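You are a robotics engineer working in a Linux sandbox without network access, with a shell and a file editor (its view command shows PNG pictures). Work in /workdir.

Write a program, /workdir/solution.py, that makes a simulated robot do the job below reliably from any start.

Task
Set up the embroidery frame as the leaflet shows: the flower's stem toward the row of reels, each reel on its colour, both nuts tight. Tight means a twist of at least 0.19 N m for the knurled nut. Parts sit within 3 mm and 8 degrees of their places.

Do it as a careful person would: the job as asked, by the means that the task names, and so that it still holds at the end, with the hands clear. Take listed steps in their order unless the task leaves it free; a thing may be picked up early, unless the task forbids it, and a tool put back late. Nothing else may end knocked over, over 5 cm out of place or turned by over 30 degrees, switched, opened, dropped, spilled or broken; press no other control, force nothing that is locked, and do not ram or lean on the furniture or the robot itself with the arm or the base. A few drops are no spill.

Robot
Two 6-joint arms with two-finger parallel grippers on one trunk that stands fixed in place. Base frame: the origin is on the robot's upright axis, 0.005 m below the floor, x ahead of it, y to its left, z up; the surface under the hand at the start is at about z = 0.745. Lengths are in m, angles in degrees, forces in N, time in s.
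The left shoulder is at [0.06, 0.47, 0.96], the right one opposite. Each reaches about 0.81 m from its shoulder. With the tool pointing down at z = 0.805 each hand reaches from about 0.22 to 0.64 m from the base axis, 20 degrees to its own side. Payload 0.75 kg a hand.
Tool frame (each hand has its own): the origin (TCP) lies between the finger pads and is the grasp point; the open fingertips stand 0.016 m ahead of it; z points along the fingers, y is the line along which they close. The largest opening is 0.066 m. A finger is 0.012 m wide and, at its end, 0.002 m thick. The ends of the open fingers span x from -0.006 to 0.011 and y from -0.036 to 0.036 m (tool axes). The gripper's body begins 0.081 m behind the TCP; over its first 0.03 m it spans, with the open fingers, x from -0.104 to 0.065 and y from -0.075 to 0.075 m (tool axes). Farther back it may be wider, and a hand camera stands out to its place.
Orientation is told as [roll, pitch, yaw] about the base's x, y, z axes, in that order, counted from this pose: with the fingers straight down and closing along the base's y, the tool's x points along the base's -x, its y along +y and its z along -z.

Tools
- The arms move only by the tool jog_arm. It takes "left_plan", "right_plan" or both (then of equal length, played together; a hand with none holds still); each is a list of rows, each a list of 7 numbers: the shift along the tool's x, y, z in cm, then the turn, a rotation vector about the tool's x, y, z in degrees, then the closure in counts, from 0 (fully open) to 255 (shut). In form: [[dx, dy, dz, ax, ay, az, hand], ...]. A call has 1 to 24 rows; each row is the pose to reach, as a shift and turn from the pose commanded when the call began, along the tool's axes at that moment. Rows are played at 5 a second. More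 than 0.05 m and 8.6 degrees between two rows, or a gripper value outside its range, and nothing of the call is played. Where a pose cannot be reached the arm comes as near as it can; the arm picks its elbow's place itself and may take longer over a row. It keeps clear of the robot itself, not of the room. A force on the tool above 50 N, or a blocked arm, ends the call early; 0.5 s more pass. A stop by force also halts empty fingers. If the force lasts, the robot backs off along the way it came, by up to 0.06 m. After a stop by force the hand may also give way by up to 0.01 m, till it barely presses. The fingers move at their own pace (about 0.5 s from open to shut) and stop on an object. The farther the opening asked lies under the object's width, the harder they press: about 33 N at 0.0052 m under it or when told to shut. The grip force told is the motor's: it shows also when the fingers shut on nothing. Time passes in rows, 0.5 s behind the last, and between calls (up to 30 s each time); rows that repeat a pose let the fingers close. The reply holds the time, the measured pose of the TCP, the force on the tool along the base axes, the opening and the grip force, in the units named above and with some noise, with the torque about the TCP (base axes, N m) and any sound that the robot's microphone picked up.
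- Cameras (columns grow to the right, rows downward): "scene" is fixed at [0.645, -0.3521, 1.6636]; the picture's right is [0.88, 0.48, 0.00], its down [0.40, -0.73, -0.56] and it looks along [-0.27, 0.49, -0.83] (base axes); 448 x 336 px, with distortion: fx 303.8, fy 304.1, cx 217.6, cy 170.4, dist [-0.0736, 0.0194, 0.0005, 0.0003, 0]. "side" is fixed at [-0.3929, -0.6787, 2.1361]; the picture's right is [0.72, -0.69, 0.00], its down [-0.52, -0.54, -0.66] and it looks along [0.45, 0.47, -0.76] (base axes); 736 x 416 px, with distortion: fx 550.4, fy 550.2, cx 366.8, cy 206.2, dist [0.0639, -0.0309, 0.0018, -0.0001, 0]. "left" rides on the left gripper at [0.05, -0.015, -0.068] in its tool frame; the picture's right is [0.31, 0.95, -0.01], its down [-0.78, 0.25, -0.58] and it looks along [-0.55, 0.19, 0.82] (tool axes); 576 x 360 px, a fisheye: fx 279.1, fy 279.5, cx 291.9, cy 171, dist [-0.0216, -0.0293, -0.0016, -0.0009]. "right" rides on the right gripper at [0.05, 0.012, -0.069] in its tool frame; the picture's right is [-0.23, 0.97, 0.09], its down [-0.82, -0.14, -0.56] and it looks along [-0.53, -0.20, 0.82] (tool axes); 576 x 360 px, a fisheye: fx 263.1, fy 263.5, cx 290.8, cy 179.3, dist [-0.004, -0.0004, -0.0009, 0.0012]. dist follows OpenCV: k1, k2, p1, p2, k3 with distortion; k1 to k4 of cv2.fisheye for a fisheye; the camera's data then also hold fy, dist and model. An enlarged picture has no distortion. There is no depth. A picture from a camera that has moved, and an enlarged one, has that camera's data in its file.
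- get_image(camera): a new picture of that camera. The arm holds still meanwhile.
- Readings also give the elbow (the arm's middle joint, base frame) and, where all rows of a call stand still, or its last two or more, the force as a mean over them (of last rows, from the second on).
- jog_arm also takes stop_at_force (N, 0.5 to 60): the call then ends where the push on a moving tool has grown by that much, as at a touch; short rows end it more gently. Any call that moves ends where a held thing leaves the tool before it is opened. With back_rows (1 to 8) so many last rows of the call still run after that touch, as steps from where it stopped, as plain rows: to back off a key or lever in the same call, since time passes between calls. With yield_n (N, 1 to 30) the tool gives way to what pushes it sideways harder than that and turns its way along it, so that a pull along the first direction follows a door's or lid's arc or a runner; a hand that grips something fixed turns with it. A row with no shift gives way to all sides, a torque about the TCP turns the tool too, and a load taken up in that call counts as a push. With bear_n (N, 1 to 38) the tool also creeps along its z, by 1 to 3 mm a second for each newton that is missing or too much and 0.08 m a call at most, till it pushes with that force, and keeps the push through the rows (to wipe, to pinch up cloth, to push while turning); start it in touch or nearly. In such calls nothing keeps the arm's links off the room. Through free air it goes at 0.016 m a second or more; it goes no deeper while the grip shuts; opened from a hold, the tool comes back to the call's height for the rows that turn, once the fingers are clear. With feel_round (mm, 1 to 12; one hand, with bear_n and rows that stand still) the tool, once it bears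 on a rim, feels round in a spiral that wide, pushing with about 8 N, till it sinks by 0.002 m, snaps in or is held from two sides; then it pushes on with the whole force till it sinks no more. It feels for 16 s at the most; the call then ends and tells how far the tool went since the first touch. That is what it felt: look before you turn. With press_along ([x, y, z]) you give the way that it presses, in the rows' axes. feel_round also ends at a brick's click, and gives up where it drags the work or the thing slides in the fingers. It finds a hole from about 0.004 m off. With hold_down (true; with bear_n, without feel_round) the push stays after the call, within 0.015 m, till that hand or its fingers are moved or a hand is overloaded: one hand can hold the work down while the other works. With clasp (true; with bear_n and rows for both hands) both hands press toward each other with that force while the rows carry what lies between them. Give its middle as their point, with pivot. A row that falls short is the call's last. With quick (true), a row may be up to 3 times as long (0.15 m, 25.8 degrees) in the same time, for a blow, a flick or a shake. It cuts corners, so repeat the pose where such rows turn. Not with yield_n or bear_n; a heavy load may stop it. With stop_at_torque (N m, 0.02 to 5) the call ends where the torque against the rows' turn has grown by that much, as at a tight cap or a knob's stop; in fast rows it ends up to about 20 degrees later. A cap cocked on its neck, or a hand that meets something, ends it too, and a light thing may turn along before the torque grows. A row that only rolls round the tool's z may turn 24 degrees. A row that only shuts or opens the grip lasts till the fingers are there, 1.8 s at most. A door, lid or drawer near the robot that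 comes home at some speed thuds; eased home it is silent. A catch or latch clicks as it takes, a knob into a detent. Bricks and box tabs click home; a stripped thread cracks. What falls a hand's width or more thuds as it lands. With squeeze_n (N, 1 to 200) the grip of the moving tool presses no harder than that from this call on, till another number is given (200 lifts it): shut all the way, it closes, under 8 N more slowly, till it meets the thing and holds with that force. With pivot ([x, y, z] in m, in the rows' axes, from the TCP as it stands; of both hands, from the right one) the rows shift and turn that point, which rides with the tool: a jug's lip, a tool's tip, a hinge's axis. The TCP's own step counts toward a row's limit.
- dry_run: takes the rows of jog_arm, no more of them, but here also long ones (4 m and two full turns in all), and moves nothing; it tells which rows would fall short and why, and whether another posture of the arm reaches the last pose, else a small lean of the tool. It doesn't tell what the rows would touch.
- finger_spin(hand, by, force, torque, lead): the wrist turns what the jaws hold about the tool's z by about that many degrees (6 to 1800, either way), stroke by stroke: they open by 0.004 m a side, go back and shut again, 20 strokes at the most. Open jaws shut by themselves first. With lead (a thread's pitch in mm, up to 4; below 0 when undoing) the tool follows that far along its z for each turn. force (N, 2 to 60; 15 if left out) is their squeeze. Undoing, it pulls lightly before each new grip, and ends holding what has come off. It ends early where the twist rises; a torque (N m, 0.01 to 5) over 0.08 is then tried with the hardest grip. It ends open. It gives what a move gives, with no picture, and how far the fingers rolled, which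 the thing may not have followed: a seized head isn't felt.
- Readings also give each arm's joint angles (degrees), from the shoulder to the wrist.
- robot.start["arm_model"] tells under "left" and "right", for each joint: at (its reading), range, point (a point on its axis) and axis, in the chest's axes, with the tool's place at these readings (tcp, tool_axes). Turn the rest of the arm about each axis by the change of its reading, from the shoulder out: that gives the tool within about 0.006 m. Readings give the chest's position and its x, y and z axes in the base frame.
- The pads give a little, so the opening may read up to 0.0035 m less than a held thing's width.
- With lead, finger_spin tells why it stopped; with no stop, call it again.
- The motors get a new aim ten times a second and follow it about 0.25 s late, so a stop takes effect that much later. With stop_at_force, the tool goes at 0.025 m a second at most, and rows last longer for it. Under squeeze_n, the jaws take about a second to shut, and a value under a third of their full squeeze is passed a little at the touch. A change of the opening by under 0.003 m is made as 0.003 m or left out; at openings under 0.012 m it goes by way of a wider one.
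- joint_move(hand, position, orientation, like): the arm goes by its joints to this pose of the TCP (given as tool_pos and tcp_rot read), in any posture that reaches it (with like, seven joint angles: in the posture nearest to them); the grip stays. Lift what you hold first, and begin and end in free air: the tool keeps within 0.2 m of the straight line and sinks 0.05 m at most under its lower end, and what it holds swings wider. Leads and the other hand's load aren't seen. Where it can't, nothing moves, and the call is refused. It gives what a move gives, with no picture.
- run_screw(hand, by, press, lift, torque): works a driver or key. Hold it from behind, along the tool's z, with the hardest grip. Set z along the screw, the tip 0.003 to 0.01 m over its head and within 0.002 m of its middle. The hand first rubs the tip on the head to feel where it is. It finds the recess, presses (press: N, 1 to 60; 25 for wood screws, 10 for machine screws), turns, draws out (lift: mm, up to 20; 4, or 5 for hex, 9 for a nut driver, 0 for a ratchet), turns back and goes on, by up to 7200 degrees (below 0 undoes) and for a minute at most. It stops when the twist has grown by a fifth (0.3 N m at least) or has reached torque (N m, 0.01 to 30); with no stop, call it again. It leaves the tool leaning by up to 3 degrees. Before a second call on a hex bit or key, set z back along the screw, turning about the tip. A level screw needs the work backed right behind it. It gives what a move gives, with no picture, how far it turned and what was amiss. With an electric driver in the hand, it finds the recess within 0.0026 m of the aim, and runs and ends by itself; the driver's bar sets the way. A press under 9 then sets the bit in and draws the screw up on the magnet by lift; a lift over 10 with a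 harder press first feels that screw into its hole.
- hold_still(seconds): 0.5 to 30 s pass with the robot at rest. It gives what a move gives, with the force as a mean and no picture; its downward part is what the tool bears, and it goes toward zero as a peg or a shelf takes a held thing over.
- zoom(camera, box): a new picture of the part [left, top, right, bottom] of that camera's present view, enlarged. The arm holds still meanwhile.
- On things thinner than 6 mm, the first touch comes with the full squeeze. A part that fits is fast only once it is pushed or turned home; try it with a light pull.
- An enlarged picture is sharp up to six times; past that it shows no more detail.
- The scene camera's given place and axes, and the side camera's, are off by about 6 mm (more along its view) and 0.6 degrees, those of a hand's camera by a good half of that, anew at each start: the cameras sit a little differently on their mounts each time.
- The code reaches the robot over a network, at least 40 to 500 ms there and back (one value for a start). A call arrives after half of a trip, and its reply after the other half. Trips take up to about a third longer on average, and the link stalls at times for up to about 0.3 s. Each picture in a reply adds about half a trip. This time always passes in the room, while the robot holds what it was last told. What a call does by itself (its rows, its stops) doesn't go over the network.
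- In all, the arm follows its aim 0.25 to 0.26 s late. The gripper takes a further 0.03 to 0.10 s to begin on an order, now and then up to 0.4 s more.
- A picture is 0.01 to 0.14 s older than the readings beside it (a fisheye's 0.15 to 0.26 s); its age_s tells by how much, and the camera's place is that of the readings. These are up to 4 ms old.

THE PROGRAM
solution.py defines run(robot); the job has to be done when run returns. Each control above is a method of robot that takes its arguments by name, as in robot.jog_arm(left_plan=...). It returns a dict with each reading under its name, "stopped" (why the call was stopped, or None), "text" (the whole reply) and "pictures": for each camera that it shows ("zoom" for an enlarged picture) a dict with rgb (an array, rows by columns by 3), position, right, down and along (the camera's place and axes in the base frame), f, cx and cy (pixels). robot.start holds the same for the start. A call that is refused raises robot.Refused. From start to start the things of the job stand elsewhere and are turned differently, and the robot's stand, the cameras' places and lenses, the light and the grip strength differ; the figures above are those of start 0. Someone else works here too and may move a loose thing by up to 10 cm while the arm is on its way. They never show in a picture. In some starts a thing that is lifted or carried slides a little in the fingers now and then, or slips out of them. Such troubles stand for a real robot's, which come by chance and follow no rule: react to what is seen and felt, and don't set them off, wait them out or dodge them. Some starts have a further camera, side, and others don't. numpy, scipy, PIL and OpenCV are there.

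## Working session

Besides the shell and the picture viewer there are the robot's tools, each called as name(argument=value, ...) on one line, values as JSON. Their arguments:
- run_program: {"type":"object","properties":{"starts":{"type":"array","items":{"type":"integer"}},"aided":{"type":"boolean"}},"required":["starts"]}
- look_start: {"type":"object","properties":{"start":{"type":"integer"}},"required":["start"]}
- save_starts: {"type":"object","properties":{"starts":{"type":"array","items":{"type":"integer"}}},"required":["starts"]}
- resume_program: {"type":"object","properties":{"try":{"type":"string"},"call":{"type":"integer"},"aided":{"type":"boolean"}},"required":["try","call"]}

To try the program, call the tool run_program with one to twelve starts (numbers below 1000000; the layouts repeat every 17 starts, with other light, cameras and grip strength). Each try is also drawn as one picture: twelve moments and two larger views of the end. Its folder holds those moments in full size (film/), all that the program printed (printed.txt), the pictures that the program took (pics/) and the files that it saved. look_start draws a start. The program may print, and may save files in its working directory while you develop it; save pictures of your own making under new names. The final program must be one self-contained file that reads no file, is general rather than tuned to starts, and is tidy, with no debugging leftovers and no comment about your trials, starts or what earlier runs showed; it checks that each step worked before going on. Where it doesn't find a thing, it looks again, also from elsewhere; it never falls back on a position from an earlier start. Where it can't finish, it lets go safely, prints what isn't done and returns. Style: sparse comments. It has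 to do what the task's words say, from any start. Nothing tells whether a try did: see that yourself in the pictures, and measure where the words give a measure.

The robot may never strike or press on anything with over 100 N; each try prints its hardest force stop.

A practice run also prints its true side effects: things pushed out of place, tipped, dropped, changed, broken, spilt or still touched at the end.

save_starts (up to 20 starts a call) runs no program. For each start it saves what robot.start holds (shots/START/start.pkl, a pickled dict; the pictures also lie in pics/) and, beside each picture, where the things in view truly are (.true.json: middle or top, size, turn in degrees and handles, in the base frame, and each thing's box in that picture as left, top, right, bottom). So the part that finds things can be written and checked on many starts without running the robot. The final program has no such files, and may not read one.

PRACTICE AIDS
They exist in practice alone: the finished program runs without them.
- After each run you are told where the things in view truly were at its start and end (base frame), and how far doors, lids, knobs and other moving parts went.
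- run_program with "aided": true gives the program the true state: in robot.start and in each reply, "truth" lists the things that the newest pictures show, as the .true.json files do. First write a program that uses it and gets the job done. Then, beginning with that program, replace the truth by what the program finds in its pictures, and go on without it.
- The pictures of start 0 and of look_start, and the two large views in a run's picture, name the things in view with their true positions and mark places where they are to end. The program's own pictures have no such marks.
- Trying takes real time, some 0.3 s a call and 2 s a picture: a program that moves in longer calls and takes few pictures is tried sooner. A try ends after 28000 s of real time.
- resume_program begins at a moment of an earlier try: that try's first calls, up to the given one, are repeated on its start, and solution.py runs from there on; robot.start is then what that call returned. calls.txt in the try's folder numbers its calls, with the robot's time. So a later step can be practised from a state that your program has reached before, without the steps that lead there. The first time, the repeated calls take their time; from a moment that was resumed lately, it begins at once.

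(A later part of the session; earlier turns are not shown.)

run_program(starts=[102,103,104,105,106,108,110,111,112,114,116,118], aided=true)

```text
start 102: the program ran to its end; ended at 1336 s after 630 calls; force stops 0; side effects: none; picture: runs/021_start102/film.png
truly, at the start (base frame, m): hoop frame base middle [0.461, 0.186, 0.799], turned -85.0 degrees; frame post middle [0.381, -0.148, 0.768], turned -134.0 degrees; frame post middle [0.34, -0.019, 0.768], turned -80.0 degrees; hoop cradle middle [0.336, 0.49, 0.754], turned -85.0 degrees; hooped flower embroidery middle [0.515, -0.099, 0.752], turned -62.0 degrees; clamp ring middle [0.679, 0.453, 0.75], turned -81.0 degrees; yellow floss reel middle [0.332, 0.045, 0.763], turned 160.0 degrees; green floss reel middle [0.284, -0.124, 0.763], turned -112.0 degrees; pink floss reel middle [0.404, -0.199, 0.763], turned -35.0 degrees; pincushion middle [0.497, -0.205, 0.762], turned -62.0 degrees; knurled nut middle [0.302, -0.197, 0.752], turned 152.0 degrees; knurled nut middle [0.438, -0.239, 0.752], turned -72.0 degrees; embroidery frame leaflet middle [0.715, 0.094, 0.877], turned -93.0 degrees
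truly, at the end (base frame, m): hoop frame base middle [0.461, 0.187, 0.799], turned -85.0 degrees; frame post middle [0.499, 0.104, 0.791], turned -55.0 degrees; frame post middle [0.483, 0.274, 0.791], turned -44.0 degrees; hoop cradle middle [0.492, 0.189, 0.824], turned -85.0 degrees; hooped flower embroidery middle [0.492, 0.189, 0.826], turned -85.0 degrees; clamp ring middle [0.492, 0.189, 0.838], turned -85.0 degrees; yellow floss reel middle [0.382, 0.274, 0.785], turned 179.0 degrees; green floss reel middle [0.386, 0.232, 0.785], turned -122.0 degrees; pink floss reel middle [0.39, 0.189, 0.785], turned -44.0 degrees; pincushion middle [0.4, 0.111, 0.785], turned 63.0 degrees; knurled nut middle [0.499, 0.105, 0.85], turned 32.0 degrees; knurled nut middle [0.484, 0.274, 0.85], turned 94.0 degrees; blank card middle [0.342, -0.542, 0.758], turned -85.0 degrees; grey thread cone middle [0.627, -0.367, 0.803], turned -111.0 degrees
The frame is set up.
calls 630, real 1657 s, cpu 80 s

start 103: the program ran to its end; ended at 1686 s after 775 calls; force stops 0; side effects: none; picture: runs/021_start103/film.png
truly, at the start (base frame, m): hoop frame base middle [0.494, 0.039, 0.806], turned -119.0 degrees; frame post middle [0.355, -0.245, 0.772], turned 156.0 degrees; frame post middle [0.255, -0.325, 0.772], turned -134.0 degrees; hoop cradle middle [0.51, 0.362, 0.756], turned -119.0 degrees; hooped flower embroidery middle [0.502, -0.223, 0.754], turned -71.0 degrees; clamp ring middle [0.731, 0.302, 0.751], turned 17.0 degrees; pink floss reel middle [0.34, -0.288, 0.765], turned 118.0 degrees; green floss reel middle [0.48, -0.384, 0.765], turned 94.0 degrees; yellow floss reel middle [0.298, -0.063, 0.765], turned -101.0 degrees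; pincushion middle [0.385, -0.38, 0.765], turned 8.0 degrees; knurled nut middle [0.263, -0.22, 0.753], turned -66.0 degrees; knurled nut middle [0.34, -0.345, 0.753], turned 173.0 degrees; black thread cone middle [0.461, -0.56, 0.808], turned -163.0 degrees; blank card middle [0.231, -0.692, 0.758], turned -117.0 degrees; pattern card middle [0.481, -0.743, 0.758], turned -77.0 degrees
truly, at the end (base frame, m): hoop frame base middle [0.495, 0.039, 0.806], turned -120.0 degrees; frame post middle [0.574, 0.104, 0.797], turned -154.0 degrees; frame post middle [0.477, -0.061, 0.797], turned 15.0 degrees; hoop cradle middle [0.525, 0.021, 0.835], turned 60.0 degrees; hooped flower embroidery middle [0.526, 0.022, 0.837], turned -120.0 degrees; clamp ring middle [0.525, 0.021, 0.851], turned 60.0 degrees; pink floss reel middle [0.48, 0.172, 0.791], turned 147.0 degrees; green floss reel middle [0.455, 0.13, 0.791], turned 106.0 degrees; yellow floss reel middle [0.432, 0.089, 0.791], turned -111.0 degrees; pincushion middle [0.39, 0.009, 0.79], turned 83.0 degrees; knurled nut middle [0.573, 0.105, 0.864], turned -21.0 degrees; knurled nut middle [0.477, -0.061, 0.864], turned -112.0 degrees; black thread cone middle [0.461, -0.56, 0.808], turned -163.0 degrees; blank card middle [0.231, -0.692, 0.758], turned -117.0 degrees
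The frame is set up.
calls 775, real 2260 s, cpu 84 s

start 104: the program ran to its end; ended at 1383 s after 800 calls; force stops 0; side effects: none; picture: runs/021_start104/film.png
truly, at the start (base frame, m): hoop frame base middle [0.48, -0.008, 0.79], turned -108.0 degrees; frame post middle [0.293, -0.093, 0.76], turned 7.0 degrees; frame post middle [0.206, -0.373, 0.76], turned 160.0 degrees; hoop cradle middle [0.377, 0.298, 0.747], turned -96.0 degrees; hooped flower embroidery middle [0.461, -0.249, 0.745], turned -171.0 degrees; clamp ring middle [0.725, 0.225, 0.742], turned -38.0 degrees; pink floss reel middle [0.34, -0.237, 0.755], turned -144.0 degrees; green floss reel middle [0.254, -0.276, 0.755], turned 14.0 degrees; yellow floss reel middle [0.45, -0.446, 0.755], turned 149.0 degrees; pincushion middle [0.427, -0.391, 0.754], turned -172.0 degrees; knurled nut middle [0.364, -0.399, 0.744], turned -169.0 degrees; knurled nut middle [0.27, -0.36, 0.744], turned 40.0 degrees; embroidery frame leaflet middle [0.677, -0.216, 0.87], turned -100.0 degrees
truly, at the end (base frame, m): hoop frame base middle [0.505, -0.005, 0.79], turned -117.0 degrees; frame post middle [0.569, 0.055, 0.783], turned 11.0 degrees; frame post middle [0.493, -0.094, 0.783], turned 72.0 degrees; hoop cradle middle [0.532, -0.019, 0.815], turned 63.0 degrees; hooped flower embroidery middle [0.533, -0.019, 0.817], turned -117.0 degrees; clamp ring middle [0.531, -0.019, 0.829], turned -117.0 degrees; pink floss reel middle [0.484, 0.109, 0.777], turned -55.0 degrees; green floss reel middle [0.466, 0.071, 0.777], turned -87.0 degrees; yellow floss reel middle [0.447, 0.035, 0.777], turned -133.0 degrees; pincushion middle [0.415, -0.037, 0.776], turned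 -129.0 degrees; knurled nut middle [0.494, -0.093, 0.841], turned 118.0 degrees; knurled nut middle [0.569, 0.055, 0.841], turned -65.0 degrees; pencil cup middle [0.514, 0.514, 0.785], turned -66.0 degrees; bead box middle [0.483, 0.709, 0.746], turned 87.0 degrees
The frame is set up.
calls 800, real 1943 s, cpu 91 s

start 105: the program ran to its end; ended at 1732 s after 755 calls; force stops 0; side effects: none; picture: runs/021_start105/film.png
truly, at the start (base frame, m): hoop frame base middle [0.436, 0.092, 0.792], turned -82.0 degrees; frame post middle [0.454, -0.301, 0.759], turned -130.0 degrees; frame post middle [0.634, -0.282, 0.759], turned -114.0 degrees; hoop cradle middle [0.306, 0.342, 0.744], turned -66.0 degrees; hooped flower embroidery middle [0.57, -0.125, 0.741], turned -47.0 degrees; clamp ring middle [0.598, 0.41, 0.738], turned 45.0 degrees; pink floss reel middle [0.293, -0.003, 0.753], turned -71.0 degrees; green floss reel middle [0.517, -0.309, 0.753], turned 152.0 degrees; yellow floss reel middle [0.312, -0.061, 0.753], turned -66.0 degrees; pincushion middle [0.406, -0.086, 0.752], turned -154.0 degrees; knurled nut middle [0.416, -0.253, 0.741], turned -148.0 degrees; knurled nut middle [0.353, -0.282, 0.741], turned -55.0 degrees; embroidery frame leaflet middle [0.725, 0.024, 0.866], turned -81.0 degrees
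truly, at the end (base frame, m): hoop frame base middle [0.436, 0.092, 0.792], turned -82.0 degrees; frame post middle [0.286, -0.007, 0.747], turned -80.0 degrees; frame post middle [0.454, 0.188, 0.783], turned -44.0 degrees; hoop cradle middle [0.306, 0.342, 0.744], turned -66.0 degrees; hooped flower embroidery middle [0.57, -0.125, 0.741], turned -47.0 degrees; clamp ring middle [0.598, 0.41, 0.738], turned 45.0 degrees; pink floss reel middle [0.344, 0.182, 0.777], turned -3.0 degrees; green floss reel middle [0.351, 0.137, 0.777], turned 116.0 degrees; yellow floss reel middle [0.358, 0.091, 0.777], turned -58.0 degrees; pincushion middle [0.374, 0.005, 0.777], turned -161.0 degrees; knurled nut middle [0.416, -0.253, 0.741], turned -148.0 degrees; knurled nut middle [0.353, -0.282, 0.741], turned -55.0 degrees; grey thread cone middle [0.637, -0.394, 0.791], turned -31.0 degrees; blank card middle [0.501, -0.677, 0.746], turned -72.0 degrees
Stopped: the post is not where it was.
Not done: post, cradle, hoop, ring, nut, nut.
calls 755, real 1257 s, cpu 147 s

start 106: the program ran to its end; ended at 1613 s after 719 calls; force stops 0; side effects: none; picture: runs/021_start106/film.png
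truly, at the start (base frame, m): hoop frame base middle [0.433, 0.048, 0.803], turned -79.0 degrees; frame post middle [0.56, -0.117, 0.768], turned -84.0 degrees; frame post middle [0.35, -0.311, 0.768], turned -62.0 degrees; hoop cradle middle [0.307, 0.343, 0.752], turned -105.0 degrees; hooped flower embroidery middle [0.611, 0.35, 0.749], turned 108.0 degrees; clamp ring middle [0.496, -0.264, 0.746], turned 124.0 degrees; yellow floss reel middle [0.304, -0.137, 0.761], turned 2.0 degrees; green floss reel middle [0.491, -0.126, 0.761], turned 28.0 degrees; pink floss reel middle [0.257, -0.218, 0.761], turned -65.0 degrees; pincushion middle [0.352, -0.174, 0.761], turned -43.0 degrees; knurled nut middle [0.362, -0.239, 0.749], turned -19.0 degrees; knurled nut middle [0.283, -0.33, 0.749], turned -133.0 degrees; embroidery frame leaflet middle [0.697, -0.055, 0.874], turned -88.0 degrees
truly, at the end (base frame, m): hoop frame base middle [0.434, 0.042, 0.803], turned -80.0 degrees; frame post middle [0.485, -0.047, 0.794], turned -74.0 degrees; frame post middle [0.451, 0.144, 0.794], turned 8.0 degrees; hoop cradle middle [0.468, 0.048, 0.831], turned 100.0 degrees; hooped flower embroidery middle [0.468, 0.048, 0.833], turned -79.0 degrees; clamp ring middle [0.468, 0.049, 0.848], turned 100.0 degrees; yellow floss reel middle [0.335, 0.135, 0.787], turned -33.0 degrees; green floss reel middle [0.343, 0.087, 0.787], turned 37.0 degrees; pink floss reel middle [0.352, 0.039, 0.787], turned -129.0 degrees; pincushion middle [0.372, -0.051, 0.786], turned -34.0 degrees; knurled nut middle [0.451, 0.144, 0.861], turned 130.0 degrees; knurled nut middle [0.485, -0.047, 0.861], turned 72.0 degrees; grey thread cone middle [0.544, -0.516, 0.804], turned 150.0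 degrees; blank card middle [0.426, -0.714, 0.754], turned -69.0 degrees
The frame is set up.
calls 719, real 1952 s, cpu 57 s

start 108: the program ran to its end; ended at 1310 s after 616 calls; force stops 0; side effects: none; picture: runs/021_start108/film.png
truly, at the start (base frame, m): hoop frame base middle [0.42, 0.202, 0.788], turned -75.0 degrees; frame post middle [0.305, -0.047, 0.757], turned -108.0 degrees; frame post middle [0.595, -0.139, 0.757], turned -97.0 degrees; hoop cradle middle [0.306, 0.451, 0.743], turned -89.0 degrees; hooped flower embroidery middle [0.599, 0.521, 0.741], turned -41.0 degrees; clamp ring middle [0.523, -0.012, 0.738], turned 54.0 degrees; yellow floss reel middle [0.349, -0.081, 0.752], turned -66.0 degrees; pink floss reel middle [0.487, -0.147, 0.752], turned 4.0 degrees; green floss reel middle [0.419, -0.07, 0.752], turned 140.0 degrees; pincushion middle [0.406, -0.16, 0.751], turned -94.0 degrees; knurled nut middle [0.288, 0.047, 0.741], turned -172.0 degrees; knurled nut middle [0.338, -0.163, 0.741], turned -30.0 degrees; embroidery frame leaflet middle [0.73, 0.144, 0.866], turned -82.0 degrees
truly, at the end (base frame, m): hoop frame base middle [0.43, 0.197, 0.788], turned -83.0 degrees; frame post middle [0.471, 0.116, 0.78], turned -72.0 degrees; frame post middle [0.451, 0.287, 0.78], turned -36.0 degrees; hoop cradle middle [0.461, 0.201, 0.814], turned -84.0 degrees; hooped flower embroidery middle [0.462, 0.202, 0.816], turned -82.0 degrees; clamp ring middle [0.462, 0.201, 0.829], turned 96.0 degrees; yellow floss reel middle [0.348, 0.285, 0.775], turned -10.0 degrees; pink floss reel middle [0.353, 0.242, 0.775], turned -20.0 degrees; green floss reel middle [0.358, 0.199, 0.775], turned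 -103.0 degrees; pincushion middle [0.371, 0.117, 0.774], turned -28.0 degrees; knurled nut middle [0.452, 0.287, 0.84], turned -15.0 degrees; knurled nut middle [0.471, 0.115, 0.84], turned 48.0 degrees; blank card middle [0.428, -0.539, 0.746], turned -119.0 degrees; pencil cup middle [0.327, 0.708, 0.781], turned -125.0 degrees
The frame is set up.
calls 616, real 1678 s, cpu 54 s

start 110: the program ran to its end; ended at 1434 s after 718 calls; force stops 0; side effects: none; picture: runs/021_start110/film.png
truly, at the start (base frame, m): hoop frame base middle [0.463, 0.057, 0.808], turned -99.0 degrees; frame post middle [0.415, -0.317, 0.774], turned -176.0 degrees; frame post middle [0.388, -0.241, 0.774], turned 95.0 degrees; hoop cradle middle [0.4, 0.357, 0.758], turned -98.0 degrees; hooped flower embroidery middle [0.528, -0.195, 0.756], turned -105.0 degrees; clamp ring middle [0.592, 0.307, 0.753], turned -107.0 degrees; yellow floss reel middle [0.563, -0.357, 0.767], turned 157.0 degrees; green floss reel middle [0.288, -0.342, 0.767], turned 160.0 degrees; pink floss reel middle [0.406, -0.186, 0.767], turned 174.0 degrees; pincushion middle [0.393, -0.369, 0.767], turned 24.0 degrees; knurled nut middle [0.333, -0.174, 0.755], turned -129.0 degrees; knurled nut middle [0.351, -0.329, 0.755], turned 59.0 degrees
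truly, at the end (base frame, m): hoop frame base middle [0.463, 0.058, 0.808], turned -99.0 degrees; frame post middle [0.483, -0.041, 0.799], turned -111.0 degrees; frame post middle [0.511, 0.146, 0.799], turned 113.0 degrees; hoop cradle middle [0.498, 0.052, 0.836], turned 81.0 degrees; hooped flower embroidery middle [0.497, 0.053, 0.838], turned -98.0 degrees; clamp ring middle [0.497, 0.052, 0.852], turned -99.0 degrees; yellow floss reel middle [0.401, 0.174, 0.793], turned -120.0 degrees; green floss reel middle [0.394, 0.127, 0.793], turned 99.0 degrees; pink floss reel middle [0.387, 0.081, 0.793], turned -104.0 degrees; pincushion middle [0.376, -0.008, 0.792], turned 135.0 degrees; knurled nut middle [0.512, 0.146, 0.865], turned -36.0 degrees; knurled nut middle [0.483, -0.041, 0.865], turned -172.0 degrees; blank card middle [0.382, -0.673, 0.76], turned -89.0 degrees
The frame is set up.
calls 718, real 1836 s, cpu 67 s

start 111: the program ran to its end; ended at 1396 s after 611 calls; force stops 0; side effects: none; picture: runs/021_start111/film.png
truly, at the start (base frame, m): hoop frame base middle [0.379, 0.101, 0.794], turned -84.0 degrees; frame post middle [0.318, -0.097, 0.765], turned 16.0 degrees; frame post middle [0.357, -0.204, 0.765], turned -48.0 degrees; hoop cradle middle [0.265, 0.37, 0.751], turned -108.0 degrees; hooped flower embroidery middle [0.464, -0.101, 0.749], turned 17.0 degrees; clamp ring middle [0.503, 0.391, 0.746], turned 35.0 degrees; yellow floss reel middle [0.365, -0.143, 0.759], turned 95.0 degrees; green floss reel middle [0.501, 0.201, 0.759], turned -135.0 degrees; pink floss reel middle [0.547, -0.242, 0.759], turned -99.0 degrees; pincushion middle [0.385, -0.322, 0.758], turned 2.0 degrees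; knurled nut middle [0.37, -0.267, 0.748], turned -90.0 degrees; knurled nut middle [0.524, -0.173, 0.748], turned 14.0 degrees; embroidery frame leaflet middle [0.676, 0.082, 0.874], turned -78.0 degrees; pencil cup middle [0.628, -0.358, 0.789], turned -166.0 degrees
truly, at the end (base frame, m): hoop frame base middle [0.378, 0.102, 0.794], turned -83.0 degrees; frame post middle [0.398, 0.188, 0.787], turned 23.0 degrees; frame post middle [0.418, 0.023, 0.787], turned -88.0 degrees; hoop cradle middle [0.408, 0.106, 0.819], turned -83.0 degrees; hooped flower embroidery middle [0.408, 0.107, 0.821], turned -84.0 degrees; clamp ring middle [0.408, 0.105, 0.833], turned -83.0 degrees; yellow floss reel middle [0.298, 0.185, 0.781], turned 28.0 degrees; green floss reel middle [0.303, 0.144, 0.781], turned -143.0 degrees; pink floss reel middle [0.308, 0.103, 0.781], turned -62.0 degrees; pincushion middle [0.321, 0.026, 0.781], turned -21.0 degrees; knurled nut middle [0.418, 0.023, 0.845], turned -124.0 degrees; knurled nut middle [0.398, 0.188, 0.845], turned 24.0 degrees; blank card middle [0.46, -0.585, 0.754], turned -47.0 degrees; pencil cup middle [0.628, -0.358, 0.789], turned -166.0 degrees
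The frame is set up.
calls 611, real 1771 s, cpu 53 s

start 112: the program ran to its end; ended at 1253 s after 665 calls; force stops 0; side effects: none; picture: runs/021_start112/film.png
truly, at the start (base frame, m): hoop frame base middle [0.394, -0.106, 0.802], turned -90.0 degrees; frame post middle [0.39, -0.446, 0.771], turned -83.0 degrees; frame post middle [0.265, -0.34, 0.771], turned -64.0 degrees; hoop cradle middle [0.306, 0.207, 0.756], turned -78.0 degrees; hooped flower embroidery middle [0.52, -0.36, 0.754], turned -46.0 degrees; clamp ring middle [0.543, 0.224, 0.751], turned 48.0 degrees; yellow floss reel middle [0.545, -0.117, 0.765], turned 1.0 degrees; green floss reel middle [0.35, -0.276, 0.765], turned 51.0 degrees; pink floss reel middle [0.384, -0.337, 0.765], turned 27.0 degrees; pincushion middle [0.402, -0.278, 0.764], turned 87.0 degrees; knurled nut middle [0.387, -0.514, 0.754], turned -93.0 degrees; knurled nut middle [0.455, -0.492, 0.754], turned 178.0 degrees; embroidery frame leaflet middle [0.695, -0.174, 0.879], turned -86.0 degrees; pencil cup middle [0.68, 0.132, 0.794], turned -178.0 degrees
truly, at the end (base frame, m): hoop frame base middle [0.39, -0.106, 0.802], turned -89.0 degrees; frame post middle [0.42, -0.018, 0.794], turned -80.0 degrees; frame post middle [0.423, -0.193, 0.794], turned -64.0 degrees; hoop cradle middle [0.421, -0.105, 0.828], turned 91.0 degrees; hooped flower embroidery middle [0.422, -0.105, 0.83], turned -90.0 degrees; clamp ring middle [0.421, -0.105, 0.843], turned 91.0 degrees; yellow floss reel middle [0.314, -0.01, 0.788], turned -43.0 degrees; green floss reel middle [0.315, -0.053, 0.788], turned 96.0 degrees; pink floss reel middle [0.316, -0.097, 0.788], turned 44.0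 degrees; pincushion middle [0.322, -0.179, 0.787], turned 43.0 degrees; knurled nut middle [0.423, -0.192, 0.855], turned 146.0 degrees; knurled nut middle [0.42, -0.018, 0.855], turned 89.0 degrees; bead box middle [0.264, 0.634, 0.766], turned -78.0 degrees; chalk box middle [0.373, 0.642, 0.755], turned -170.0 degrees; mailer leaflet middle [0.638, 0.593, 0.879], turned -86.0 degrees; pink mailer right inner wall middle [0.321, 0.745, 0.748], turned to 0.0 degrees (shut 90.0, open 0.0)
truly, parts that move: pink mailer right inner wall turns from 90 (shut) to 0 (open) degrees: 0 at the start, 0 to 0 on the way, 0 at the end
The frame is set up.
calls 665, real 1700 s, cpu 50 s

start 114: the program ran to its end; ended at 1386 s after 764 calls; force stops 0; side effects: none; picture: runs/021_start114/film.png
truly, at the start (base frame, m): hoop frame base middle [0.473, 0.049, 0.803], turned 174.0 degrees; frame post middle [0.343, -0.183, 0.769], turned -107.0 degrees; frame post middle [0.31, -0.242, 0.769], turned -120.0 degrees; hoop cradle middle [0.434, 0.348, 0.754], turned -83.0 degrees; hooped flower embroidery middle [0.713, 0.37, 0.752], turned -7.0 degrees; clamp ring middle [0.533, -0.218, 0.748], turned 84.0 degrees; green floss reel middle [0.457, -0.379, 0.763], turned 5.0 degrees; pink floss reel middle [0.422, -0.236, 0.763], turned 153.0 degrees; yellow floss reel middle [0.583, -0.377, 0.763], turned 61.0 degrees; pincushion middle [0.371, -0.358, 0.762], turned -11.0 degrees; knurled nut middle [0.362, -0.287, 0.751], turned -85.0 degrees; knurled nut middle [0.431, -0.139, 0.751], turned 44.0 degrees
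truly, at the end (base frame, m): hoop frame base middle [0.475, 0.052, 0.803], turned 174.0 degrees; frame post middle [0.565, 0.008, 0.794], turned 172.0 degrees; frame post middle [0.379, 0.03, 0.794], turned -67.0 degrees; hoop cradle middle [0.472, 0.018, 0.83], turned -6.0 degrees; hooped flower embroidery middle [0.472, 0.018, 0.832], turned 173.0 degrees; clamp ring middle [0.472, 0.019, 0.846], turned 174.0 degrees; green floss reel middle [0.587, 0.118, 0.788], turned 106.0 degrees; pink floss reel middle [0.541, 0.124, 0.788], turned -104.0 degrees; yellow floss reel middle [0.494, 0.128, 0.788], turned 163.0 degrees; pincushion middle [0.406, 0.134, 0.787], turned 103.0 degrees; knurled nut middle [0.379, 0.029, 0.859], turned -119.0 degrees; knurled nut middle [0.564, 0.008, 0.859], turned -157.0 degrees; grey thread cone middle [0.545, 0.572, 0.801], turned 110.0 degrees; blank card middle [0.334, -0.713, 0.756], turned -90.0 degrees
The frame is set up.
calls 764, real 1858 s, cpu 73 s

start 116: the program ran to its end; ended at 725 s after 378 calls; force stops 4, the hardest at 51 N; side effects: none; picture: runs/021_start116/film.png
truly, at the start (base frame, m): hoop frame base middle [0.405, 0.166, 0.805], turned -89.0 degrees; frame post middle [0.339, -0.16, 0.772], turned -85.0 degrees; frame post middle [0.248, -0.085, 0.772], turned -98.0 degrees; hoop cradle middle [0.262, 0.444, 0.756], turned -94.0 degrees; hooped flower embroidery middle [0.478, -0.103, 0.754], turned -63.0 degrees; clamp ring middle [0.58, 0.434, 0.751], turned 39.0 degrees; yellow floss reel middle [0.224, -0.008, 0.765], turned 143.0 degrees; green floss reel middle [0.43, -0.231, 0.765], turned -125.0 degrees; pink floss reel middle [0.24, 0.081, 0.765],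 turned -117.0 degrees; pincushion middle [0.351, -0.051, 0.765], turned -86.0 degrees; knurled nut middle [0.225, -0.24, 0.754], turned -134.0 degrees; knurled nut middle [0.335, -0.27, 0.754], turned -113.0 degrees; embroidery frame leaflet middle [0.653, 0.059, 0.878], turned -89.0 degrees; grey thread cone middle [0.387, 0.673, 0.804], turned -76.0 degrees
truly, at the end (base frame, m): hoop frame base middle [0.406, 0.167, 0.805], turned -89.0 degrees; frame post middle [0.441, 0.073, 0.797], turned -10.0 degrees; frame post middle [0.439, 0.26, 0.797], turned -21.0 degrees; hoop cradle middle [0.285, 0.45, 0.756], turned -91.0 degrees; hooped flower embroidery middle [0.478, -0.103, 0.754], turned -63.0 degrees; clamp ring middle [0.58, 0.434, 0.751], turned 39.0 degrees; yellow floss reel middle [0.326, 0.27, 0.791], turned -110.0 degrees; green floss reel middle [0.326, 0.222, 0.791], turned -95.0 degrees; pink floss reel middle [0.326, 0.176, 0.791], turned 3.0 degrees; pincushion middle [0.332, 0.087, 0.79], turned -40.0 degrees; knurled nut middle [0.225, -0.24, 0.754], turned -134.0 degrees; knurled nut middle [0.335, -0.27, 0.754], turned -113.0 degrees; grey thread cone middle [0.387, 0.673, 0.804], turned -76.0 degrees; blank card middle [0.308, -0.603, 0.759], turned -102.0 degrees
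Stopped: the left arm was stopped in row 2 (left hand): the force on the tool passed its limit at 50 N (the readings are from after the stop); the commanded pose is now the measured one.
Not done: cradle, hoop, ring, nut, nut.
calls 378, real 616 s, cpu 55 s

start 118: the program ran to its end; ended at 1129 s after 581 calls; force stops 0; side effects: none; picture: runs/021_start118/film.png
truly, at the start (base frame, m): hoop frame base middle [0.398, 0.057, 0.799], turned -85.0 degrees; frame post middle [0.32, -0.203, 0.764], turned -74.0 degrees; frame post middle [0.259, -0.319, 0.764], turned -86.0 degrees; hoop cradle middle [0.279, 0.317, 0.748], turned -96.0 degrees; hooped flower embroidery middle [0.49, -0.2, 0.746], turned -53.0 degrees; clamp ring middle [0.502, 0.352, 0.743], turned 42.0 degrees; yellow floss reel middle [0.359, -0.177, 0.758], turned -51.0 degrees; pink floss reel middle [0.346, -0.242, 0.758], turned -92.0 degrees; green floss reel middle [0.232, -0.123, 0.758], turned 39.0 degrees; pincushion middle [0.396, -0.356, 0.757], turned -76.0 degrees; knurled nut middle [0.461, -0.393, 0.745], turned 170.0 degrees; knurled nut middle [0.464, -0.316, 0.745], turned 128.0 degrees; embroidery frame leaflet middle [0.663, -0.062, 0.87], turned -87.0 degrees
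truly, at the end (base frame, m): hoop frame base middle [0.397, 0.057, 0.799], turned -85.0 degrees; frame post middle [0.441, -0.035, 0.79], turned -116.0 degrees; frame post middle [0.423, 0.156, 0.79], turned -67.0 degrees; hoop cradle middle [0.432, 0.061, 0.827], turned 95.0 degrees; hooped flower embroidery middle [0.433, 0.062, 0.829], turned -84.0 degrees; clamp ring middle [0.432, 0.06, 0.843], turned -85.0 degrees; yellow floss reel middle [0.307, 0.156, 0.783], turned 103.0 degrees; pink floss reel middle [0.312, 0.109, 0.783], turned -132.0 degrees; green floss reel middle [0.317, 0.06, 0.783], turned -91.0 degrees; pincushion middle [0.329, -0.031, 0.782], turned -25.0 degrees; knurled nut middle [0.441, -0.036, 0.857], turned -170.0 degrees; knurled nut middle [0.423, 0.156, 0.857], turned -14.0 degrees; grey thread cone middle [0.466, 0.639, 0.799], turned 152.0 degrees; blank card middle [0.344, -0.705, 0.75], turned -70.0 degrees
The frame is set up.
calls 581, real 1370 s, cpu 69 s
```

```bash
cd /workdir && grep "TROUBLE\|RETRIEVE\|STOPPED\|TIPPED\|SURVEY$\|TEXT" runs/021_*/dbg.txt | grep -v "\[0 0s\]\|torque" | cut -c6-170
```

```text
021_start102/dbg.txt:[504 1011s] STOPPED jog_arm stopped in row 7 (left hand): the held thing left the tool
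021_start102/dbg.txt:[504 1011s] TROUBLE the left arm was stopped in row 7 (left hand): the held thing left the tool; the commanded pose is now the measured one
021_start103/dbg.txt:[387 764s] RETRIEVE ring True ring err [-0.2  1.3  0.2] tilt 1.1/1 yaw 16.1/16.0
021_start105/dbg.txt:[159 316s] TIPPED frame post [0.284, 0.013, 0.747] 90
021_start105/dbg.txt:[159 316s] RETRIEVE post False post err [  6.5 -15.3  11.8] tilt 0.0/90
021_start105/dbg.txt:[159 316s] TROUBLE the post is not where it was put
021_start105/dbg.txt:[251 541s] TROUBLE the post is nowhere to be seen
021_start105/dbg.txt:[251 541s] SURVEY
021_start105/dbg.txt:[295 647s] TIPPED frame post [0.286, -0.007, 0.747] 90
021_start105/dbg.txt:[391 850s] RETRIEVE post False post err [ 447.3 -444.5   11.8] tilt 0.0/90
021_start105/dbg.txt:[391 850s] TROUBLE the post is not where it was
021_start105/dbg.txt:[453 998s] RETRIEVE post False post err [ 448.2 -443.9   11.8] tilt 0.0/90
021_start105/dbg.txt:[453 998s] TROUBLE the post is not where it was
021_start105/dbg.txt:[453 998s] SURVEY
021_start105/dbg.txt:[542 1214s] RETRIEVE post False post err [ 448.8 -444.5   11.8] tilt 0.0/90
021_start105/dbg.txt:[542 1214s] TROUBLE the post is not where it was
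021_start105/dbg.txt:[604 1362s] RETRIEVE post False post err [ 448.5 -444.    11.8] tilt 0.0/90
021_start105/dbg.txt:[604 1362s] TROUBLE the post is not where it was
021_start105/dbg.txt:[604 1362s] SURVEY
021_start105/dbg.txt:[690 1573s] RETRIEVE post False post err [ 456.4 -397.8   11.8] tilt 0.0/90
021_start105/dbg.txt:[690 1573s] TROUBLE the post is not where it was
021_start105/dbg.txt:[752 1721s] RETRIEVE post False post err [ 448.8 -445.    11.8] tilt 0.0/90
021_start105/dbg.txt:[752 1721s] TROUBLE the post is not where it was
021_start108/dbg.txt:[68 159s] RETRIEVE pink True pink err [ 0.8 -1.6 -0.2] tilt 0.3/0
021_start108/dbg.txt:[150 317s] RETRIEVE cushion True cushion err [ 1.  -0.5  0.2] tilt 0.8/0
021_start111/dbg.txt:[214 434s] RETRIEVE cradle False cradle err [-89.9 -32.9  -0.7] tilt 0.0/0 yaw 71.4/-108.0
021_start111/dbg.txt:[214 434s] TROUBLE the cradle is not where it was
021_start114/dbg.txt:[61 137s] RETRIEVE green True green err [ 1.1 -0.4  0.4] tilt 0.2/0
021_start114/dbg.txt:[310 556s] RETRIEVE cradle True cradle err [-0.7 -0.5  1.1] tilt 0.3/0 yaw -81.1/-82.0
021_start116/dbg.txt:[244 445s] RETRIEVE cradle True cradle err [0.2 0.3 0.2] tilt 0.3/0 yaw -93.7/-94.0
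021_start116/dbg.txt:[245 448s] STOPPED jog_arm stopped in row 4 (left hand): the held thing left the tool
021_start116/dbg.txt:[245 448s] TROUBLE the left arm was stopped in row 4 (left hand): the held thing left the tool; the commanded pose is now the measured one
021_start116/dbg.txt:[266 484s] RETRIEVE cradle False cradle err [0.2 0.1 0.1] tilt 0.4/0 yaw -89.2/-89.0
021_start116/dbg.txt:[266 484s] TROUBLE the cradle is not in the fingers as it should be
021_start116/dbg.txt:[273 499s] SURVEY
021_start116/dbg.txt:[309 582s] STOPPED jog_arm stopped in row 2 (left hand): the force on the tool passed its limit at 51 N (the readings are from after the stop)
021_start116/dbg.txt:[309 582s] TEXT jog_arm ['stops so far: 1, the hardest at 51 N']
021_start116/dbg.txt:[309 582s] TROUBLE the left arm was stopped in row 2 (left hand): the force on the tool passed its limit at 51 N (the readings are from after th
021_start116/dbg.txt:[310 584s] TEXT jog_arm ['stops so far: 1, the hardest at 51 N']
021_start116/dbg.txt:[312 589s] TEXT jog_arm ['stops so far: 1, the hardest at 51 N']
021_start116/dbg.txt:[313 591s] TEXT jog_arm ['stops so far: 1, the hardest at 51 N']
021_start116/dbg.txt:[315 598s] TEXT jog_arm ['stops so far: 1, the hardest at 51 N']
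021_start116/dbg.txt:[316 599s] TEXT jog_arm ['stops so far: 1, the hardest at 51 N']
021_start116/dbg.txt:[318 601s] TEXT jog_arm ['stops so far: 1, the hardest at 51 N']
021_start116/dbg.txt:[319 603s] TEXT jog_arm ['stops so far: 1, the hardest at 51 N']
021_start116/dbg.txt:[320 604s] TEXT jog_arm ['stops so far: 1, the hardest at 51 N']
021_start116/dbg.txt:[321 605s] TEXT jog_arm ['stops so far: 1, the hardest at 51 N']
021_start116/dbg.txt:[322 606s] STOPPED jog_arm stopped in row 2 (left hand): the force on the tool passed its limit at 50 N (the readings are from after the stop)
021_start116/dbg.txt:[322 606s] TEXT jog_arm ['stops so far: 2, the hardest at 51 N']
021_start116/dbg.txt:[322 606s] TROUBLE the left arm was stopped in row 2 (left hand): the force on the tool passed its limit at 50 N (the readings are from after th
021_start116/dbg.txt:[322 606s] SURVEY
021_start116/dbg.txt:[323 608s] TEXT jog_arm ['stops so far: 2, the hardest at 51 N']
021_start116/dbg.txt:[325 612s] TEXT jog_arm ['stops so far: 2, the hardest at 51 N']
021_start116/dbg.txt:[326 614s] TEXT jog_arm ['stops so far: 2, the hardest at 51 N']
021_start116/dbg.txt:[329 620s] TEXT jog_arm ['stops so far: 2, the hardest at 51 N']
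021_start116/dbg.txt:[331 627s] TEXT jog_arm ['stops so far: 2, the hardest at 51 N']
021_start116/dbg.txt:[333 633s] TEXT jog_arm ['stops so far: 2, the hardest at 51 N']
021_start116/dbg.txt:[335 637s] TEXT jog_arm ['stops so far: 2, the hardest at 51 N']
021_start116/dbg.txt:[337 641s] TEXT jog_arm ['stops so far: 2, the hardest at 51 N']
021_start116/dbg.txt:[339 647s] TEXT jog_arm ['stops so far: 2, the hardest at 51 N']
021_start116/dbg.txt:[340 648s] TEXT jog_arm ['stops so far: 2, the hardest at 51 N']
021_start116/dbg.txt:[341 654s] TEXT jog_arm ['stops so far: 2, the hardest at 51 N']
021_start116/dbg.txt:[343 658s] TEXT jog_arm ['stops so far: 2, the hardest at 51 N']
021_start116/dbg.txt:[345 662s] TEXT jog_arm ['stops so far: 2, the hardest at 51 N']
021_start116/dbg.txt:[347 667s] TEXT jog_arm ['stops so far: 2, the hardest at 51 N']
021_start116/dbg.txt:[349 672s] TEXT jog_arm ['stops so far: 2, the hardest at 51 N']
021_start116/dbg.txt:[351 678s] TEXT jog_arm ['stops so far: 2, the hardest at 51 N']
021_start116/dbg.txt:[352 682s] TEXT jog_arm ['stops so far: 2, the hardest at 51 N']
021_start116/dbg.txt:[353 684s] TEXT jog_arm ['stops so far: 2, the hardest at 51 N']
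021_start116/dbg.txt:[355 686s] TEXT jog_arm ['stops so far: 2, the hardest at 51 N']
021_start116/dbg.txt:[356 688s] TEXT jog_arm ['stops so far: 2, the hardest at 51 N']
021_start116/dbg.txt:[357 689s] TEXT jog_arm ['stops so far: 2, the hardest at 51 N']
021_start116/dbg.txt:[358 690s] TEXT jog_arm ['stops so far: 2, the hardest at 51 N']
021_start116/dbg.txt:[359 691s] TEXT jog_arm ['stops so far: 2, the hardest at 51 N']
021_start116/dbg.txt:[360 692s] STOPPED jog_arm stopped in row 2 (left hand): the force on the tool passed its limit at 50 N (the readings are from after the stop)
021_start116/dbg.txt:[360 692s] TEXT jog_arm ['stops so far: 3, the hardest at 51 N']
021_start116/dbg.txt:[360 692s] TROUBLE the left arm was stopped in row 2 (left hand): the force on the tool passed its limit at 50 N (the readings are from after th
021_start116/dbg.txt:[361 694s] TEXT jog_arm ['stops so far: 3, the hardest at 51 N']
021_start116/dbg.txt:[363 699s] TEXT jog_arm ['stops so far: 3, the hardest at 51 N']
021_start116/dbg.txt:[364 701s] TEXT jog_arm ['stops so far: 3, the hardest at 51 N']
021_start116/dbg.txt:[366 708s] TEXT jog_arm ['stops so far: 3, the hardest at 51 N']
021_start116/dbg.txt:[367 709s] TEXT jog_arm ['stops so far: 3, the hardest at 51 N']
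021_start116/dbg.txt:[369 711s] TEXT jog_arm ['stops so far: 3, the hardest at 51 N']
021_start116/dbg.txt:[370 713s] TEXT jog_arm ['stops so far: 3, the hardest at 51 N']
021_start116/dbg.txt:[371 714s] TEXT jog_arm ['stops so far: 3, the hardest at 51 N']
021_start116/dbg.txt:[372 715s] TEXT jog_arm ['stops so far: 3, the hardest at 51 N']
021_start116/dbg.txt:[373 716s] TEXT jog_arm ['stops so far: 3, the hardest at 51 N']
021_start116/dbg.txt:[374 717s] STOPPED jog_arm stopped in row 2 (left hand): the force on the tool passed its limit at 50 N (the readings are from after the stop)
021_start116/dbg.txt:[374 717s] TEXT jog_arm ['stops so far: 4, the hardest at 51 N']
021_start116/dbg.txt:[374 717s] TROUBLE the left arm was stopped in row 2 (left hand): the force on the tool passed its limit at 50 N (the readings are from after th
021_start116/dbg.txt:[375 720s] TEXT jog_arm ['stops so far: 4, the hardest at 51 N']
021_start116/dbg.txt:[377 724s] TEXT jog_arm ['stops so far: 4, the hardest at 51 N']
021_start116/dbg.txt:[378 725s] TEXT jog_arm ['stops so far: 4, the hardest at 51 N']
```

```bash
cd /workdir && n=$(grep -m1 "MARK advance cradle" runs/021_start116/dbg.txt | awk -F'[][ ]' '{print $2}'); awk -F'[][ ]' -v n=$n '$2>=n && $2<=n+45' runs/021_start116/dbg.txt | cut -c1-200
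```

```text
[232 422s]   see right  base:0.79/159 crad:0.66/122 ring:0.65/78 pink:0.63/49 gree:0.79/41 yell:0.78/33 post:0.78/9 post:0.79/45 righ:0.88/42
[232 422s] placed post err [ 1.1  0.7 -1.3] tilt 0.1/0 [ 0.4 -0.5 -0.5  0.1  0.1 -0. ]
[232 422s] seat error [ 0.7  0.1 -0.5 -0.   0.1 -0. ] True
[232 422s] === MARK advance cradle
[232 422s] carry cradle left cost 1.5 tilt -9 True [0.438, 0.167, 0.822]
[233 424s]     moved right 3 miss [ 0.5  0.1  1.7 -0.   0.1 -0.2] F [0.7, -0.7, -6.7]
[235 431s]     moved right 28 miss [ 1.3  0.3  1.3 -0.2 -0.3 -0.1] F [9.4, -0.8, 2.9]
[236 432s]   grip right 66.0 -> 65.6 0.1
[237 437s]     moved left 16 miss [-0.7 -0.4 -0.5  0.   0.   0.4] F [2.0, 0.0, 4.8]
[238 438s]   grip left 20.3 -> 20.7 0.0
[239 438s]   see left  base:0.25/4 crad:0.69/82 ring:0.77/60 left:0.95/54
[240 440s]     moved left 2 miss [-1.1  0.5 -0.9  0.1  0.1  0.2] F [3.1, -1.4, 5.1]
[241 441s]     moved left 4 miss [ 0.  -0.1 -0.  -0.  -0.2  0.5] F [-6.5, 0.4, 4.7]
[242 443s]   grip left 0.0 -> 7.1 33.3
[243 445s]     moved left 6 miss [ 1.2 -0.8  1.  -0.2 -0.1 -0.2] F [0.3, -0.4, -9.3]
[244 445s]   see left  crad:0.31/22 ring:0.00/3 left:0.84/19 | cradle err [-1.3 -0.4 -0.2] tilt 0.3/0 yaw -93.8/-94.0 doubt 2.60
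[244 445s] RETRIEVE cradle True cradle err [0.2 0.3 0.2] tilt 0.3/0 yaw -93.7/-94.0
[245 448s] STOPPED jog_arm stopped in row 4 (left hand): the held thing left the tool
[245 448s] TROUBLE the left arm was stopped in row 4 (left hand): the held thing left the tool; the commanded pose is now the measured one
[246 449s]   grip left 12.0 -> 12.1 0.1
[247 451s]     moved left 4 miss [-0.2 -0.7 -0.9 -0.4  0.4 -0.4] F [1.0, -0.4, -7.6]
[249 455s]     moved left 15 miss [-0.5 -0.9  0.1  0.1 -0.   0.1] F [8.0, -2.4, 2.2]
[250 457s]   grip left 66.0 -> 66.0 0.1
[251 457s]   see left  base:0.65/96 crad:0.15/269 ring:0.82/167 post:0.58/25 left:0.93/50
[251 457s]   found cradle cradle err [ 0.9  1.1 -0.2] tilt 0.0/0 yaw 87.7/-92.0
[251 457s] === MARK advance cradle
[251 457s] carry cradle left cost 1.5 tilt -9 True [0.438, 0.167, 0.822]
[252 464s]     moved left 22 miss [-0.9  2.5 -1.5  0.   0.1  0.3] F [1.7, -0.9, 5.2]
[253 466s]   grip left 20.3 -> 20.4 0.1
[254 466s]   see left  base:0.27/2 crad:0.70/75 ring:0.79/65 left:0.88/54
[255 467s]     moved left 2 miss [-1.   0.9 -1.6  0.2 -0.1  0.1] F [3.0, 0.8, 4.7]
[256 469s]     moved left 4 miss [ 1.2 -0.3  0.7  0.  -0.2  0.4] F [-2.5, 0.3, 5.2]
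[256 469s]     nudge [-1.2  0.3 -1.7 -0.   0.2 -0.4]
[257 470s]     moved left 1 miss [ 0.9 -0.2  1.1 -0.  -0.3  0.1] F [0.7, -1.9, 2.7]
[257 470s]     nudge [-0.9  0.2 -1.1 -0.   0.1 -0.1]
[258 471s]     moved left 1 miss [ 0.8 -0.   1.1  0.  -0.3  0.2] F [0.9, 0.4, 4.6]
[258 471s]     nudge [-0.9  0.2 -1.1 -0.   0.1 -0.1]
[259 472s]     moved left 1 miss [ 0.8 -0.   1.1  0.  -0.3  0.2] F [0.8, -0.7, 5.2]
[259 472s]     nudge [-0.9  0.2 -1.1 -0.   0.1 -0.1]
[260 474s]     moved left 1 miss [ 0.8 -0.   1.1  0.  -0.3  0.2] F [0.0, 0.4, 4.9]
[261 475s]   grip left 0.0 -> 7.1 33.0
[262 477s]     moved left 6 miss [ 0.5 -0.9  1.2 -0.3 -0.1 -0.2] F [-1.3, -0.3, -8.4]
[263 477s]   see left  crad:0.85/22 ring:0.00/7 left:0.93/17 | cradle err [-0.3  1.6  0.4] tilt 0.3/0 yaw -92.9/-93.0 doubt 0.86
[264 480s]     moved left 7 miss [ 0.4 -0.1 -0.6 -0.2  0.1 -0.1] F [0.4, -0.8, -7.1]
[265 484s]     moved left 18 miss [-0.9  0.9 -1.9  0.3  0.3  0.1] F [1.9, -1.3, 4.0]
[266 484s]   see left  base:0.75/69 crad:0.94/4 ring:0.91/160 cush:0.68/3 left:0.97/17 | cradle err [0.2 0.1 0.1] tilt 0.4/0 yaw -89.2/-89.0 doubt 2.57
[266 484s] RETRIEVE cradle False cradle err [0.2 0.1 0.1] tilt 0.4/0 yaw -89.2/-89.0
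[266 484s] TROUBLE the cradle is not in the fingers as it should be
[267 486s]     moved left 2 miss [-0.1  0.5  0.3  0.1  0.   0.1] F [-0.1, 0.2, -6.8]
[269 493s]     moved left 25 miss [-2.   1.9 -0.1 -0.   0.3  0.3] F [1.4, 0.2, 3.7]
[270 495s]     moved left 6 miss [-0.2 -0.1  1.8  0.3  0.   0.2] F [-8.7, 0.9, 11.7]
[271 496s]   grip left 19.1 -> 19.2 0.1
[272 499s]     moved left 8 miss [ 1.3 -0.1 -1.1  0.  -0.   0. ] F [-0.6, 0.6, -7.9]
[273 499s]   see left  base:0.46/5 crad:0.71/92 ring:0.83/91 left:0.94/54
[273 499s] placed cradle err [ 0.2  0.6 -0.3] tilt 0.0/0 yaw -92.3/-92.0 [ 0.3  0.1  0.  -0.  -0.  -0. ]
[273 499s] SURVEY
[274 501s]     moved left 6 miss [ 0.8  0.1  0.8 -0.   0.  -0.3] F [1.0, 0.2, -6.6]
[275 504s]     moved left 9 miss [-2.4  0.2  1.9 -0.1 -0.   0.1] F [1.6, -1.5, -6.2]
[276 505s]   grip left 66.0 -> 65.5 0.0
[277 505s]   anchor side True
[277 505s]   see side z base:0.70/252 cush:0.46/14 pink:0.85/25 gree:0.60/24 yell:0.82/28 post:0.66/24 post:0.65/24
[277 505s]   found leaflet 
```

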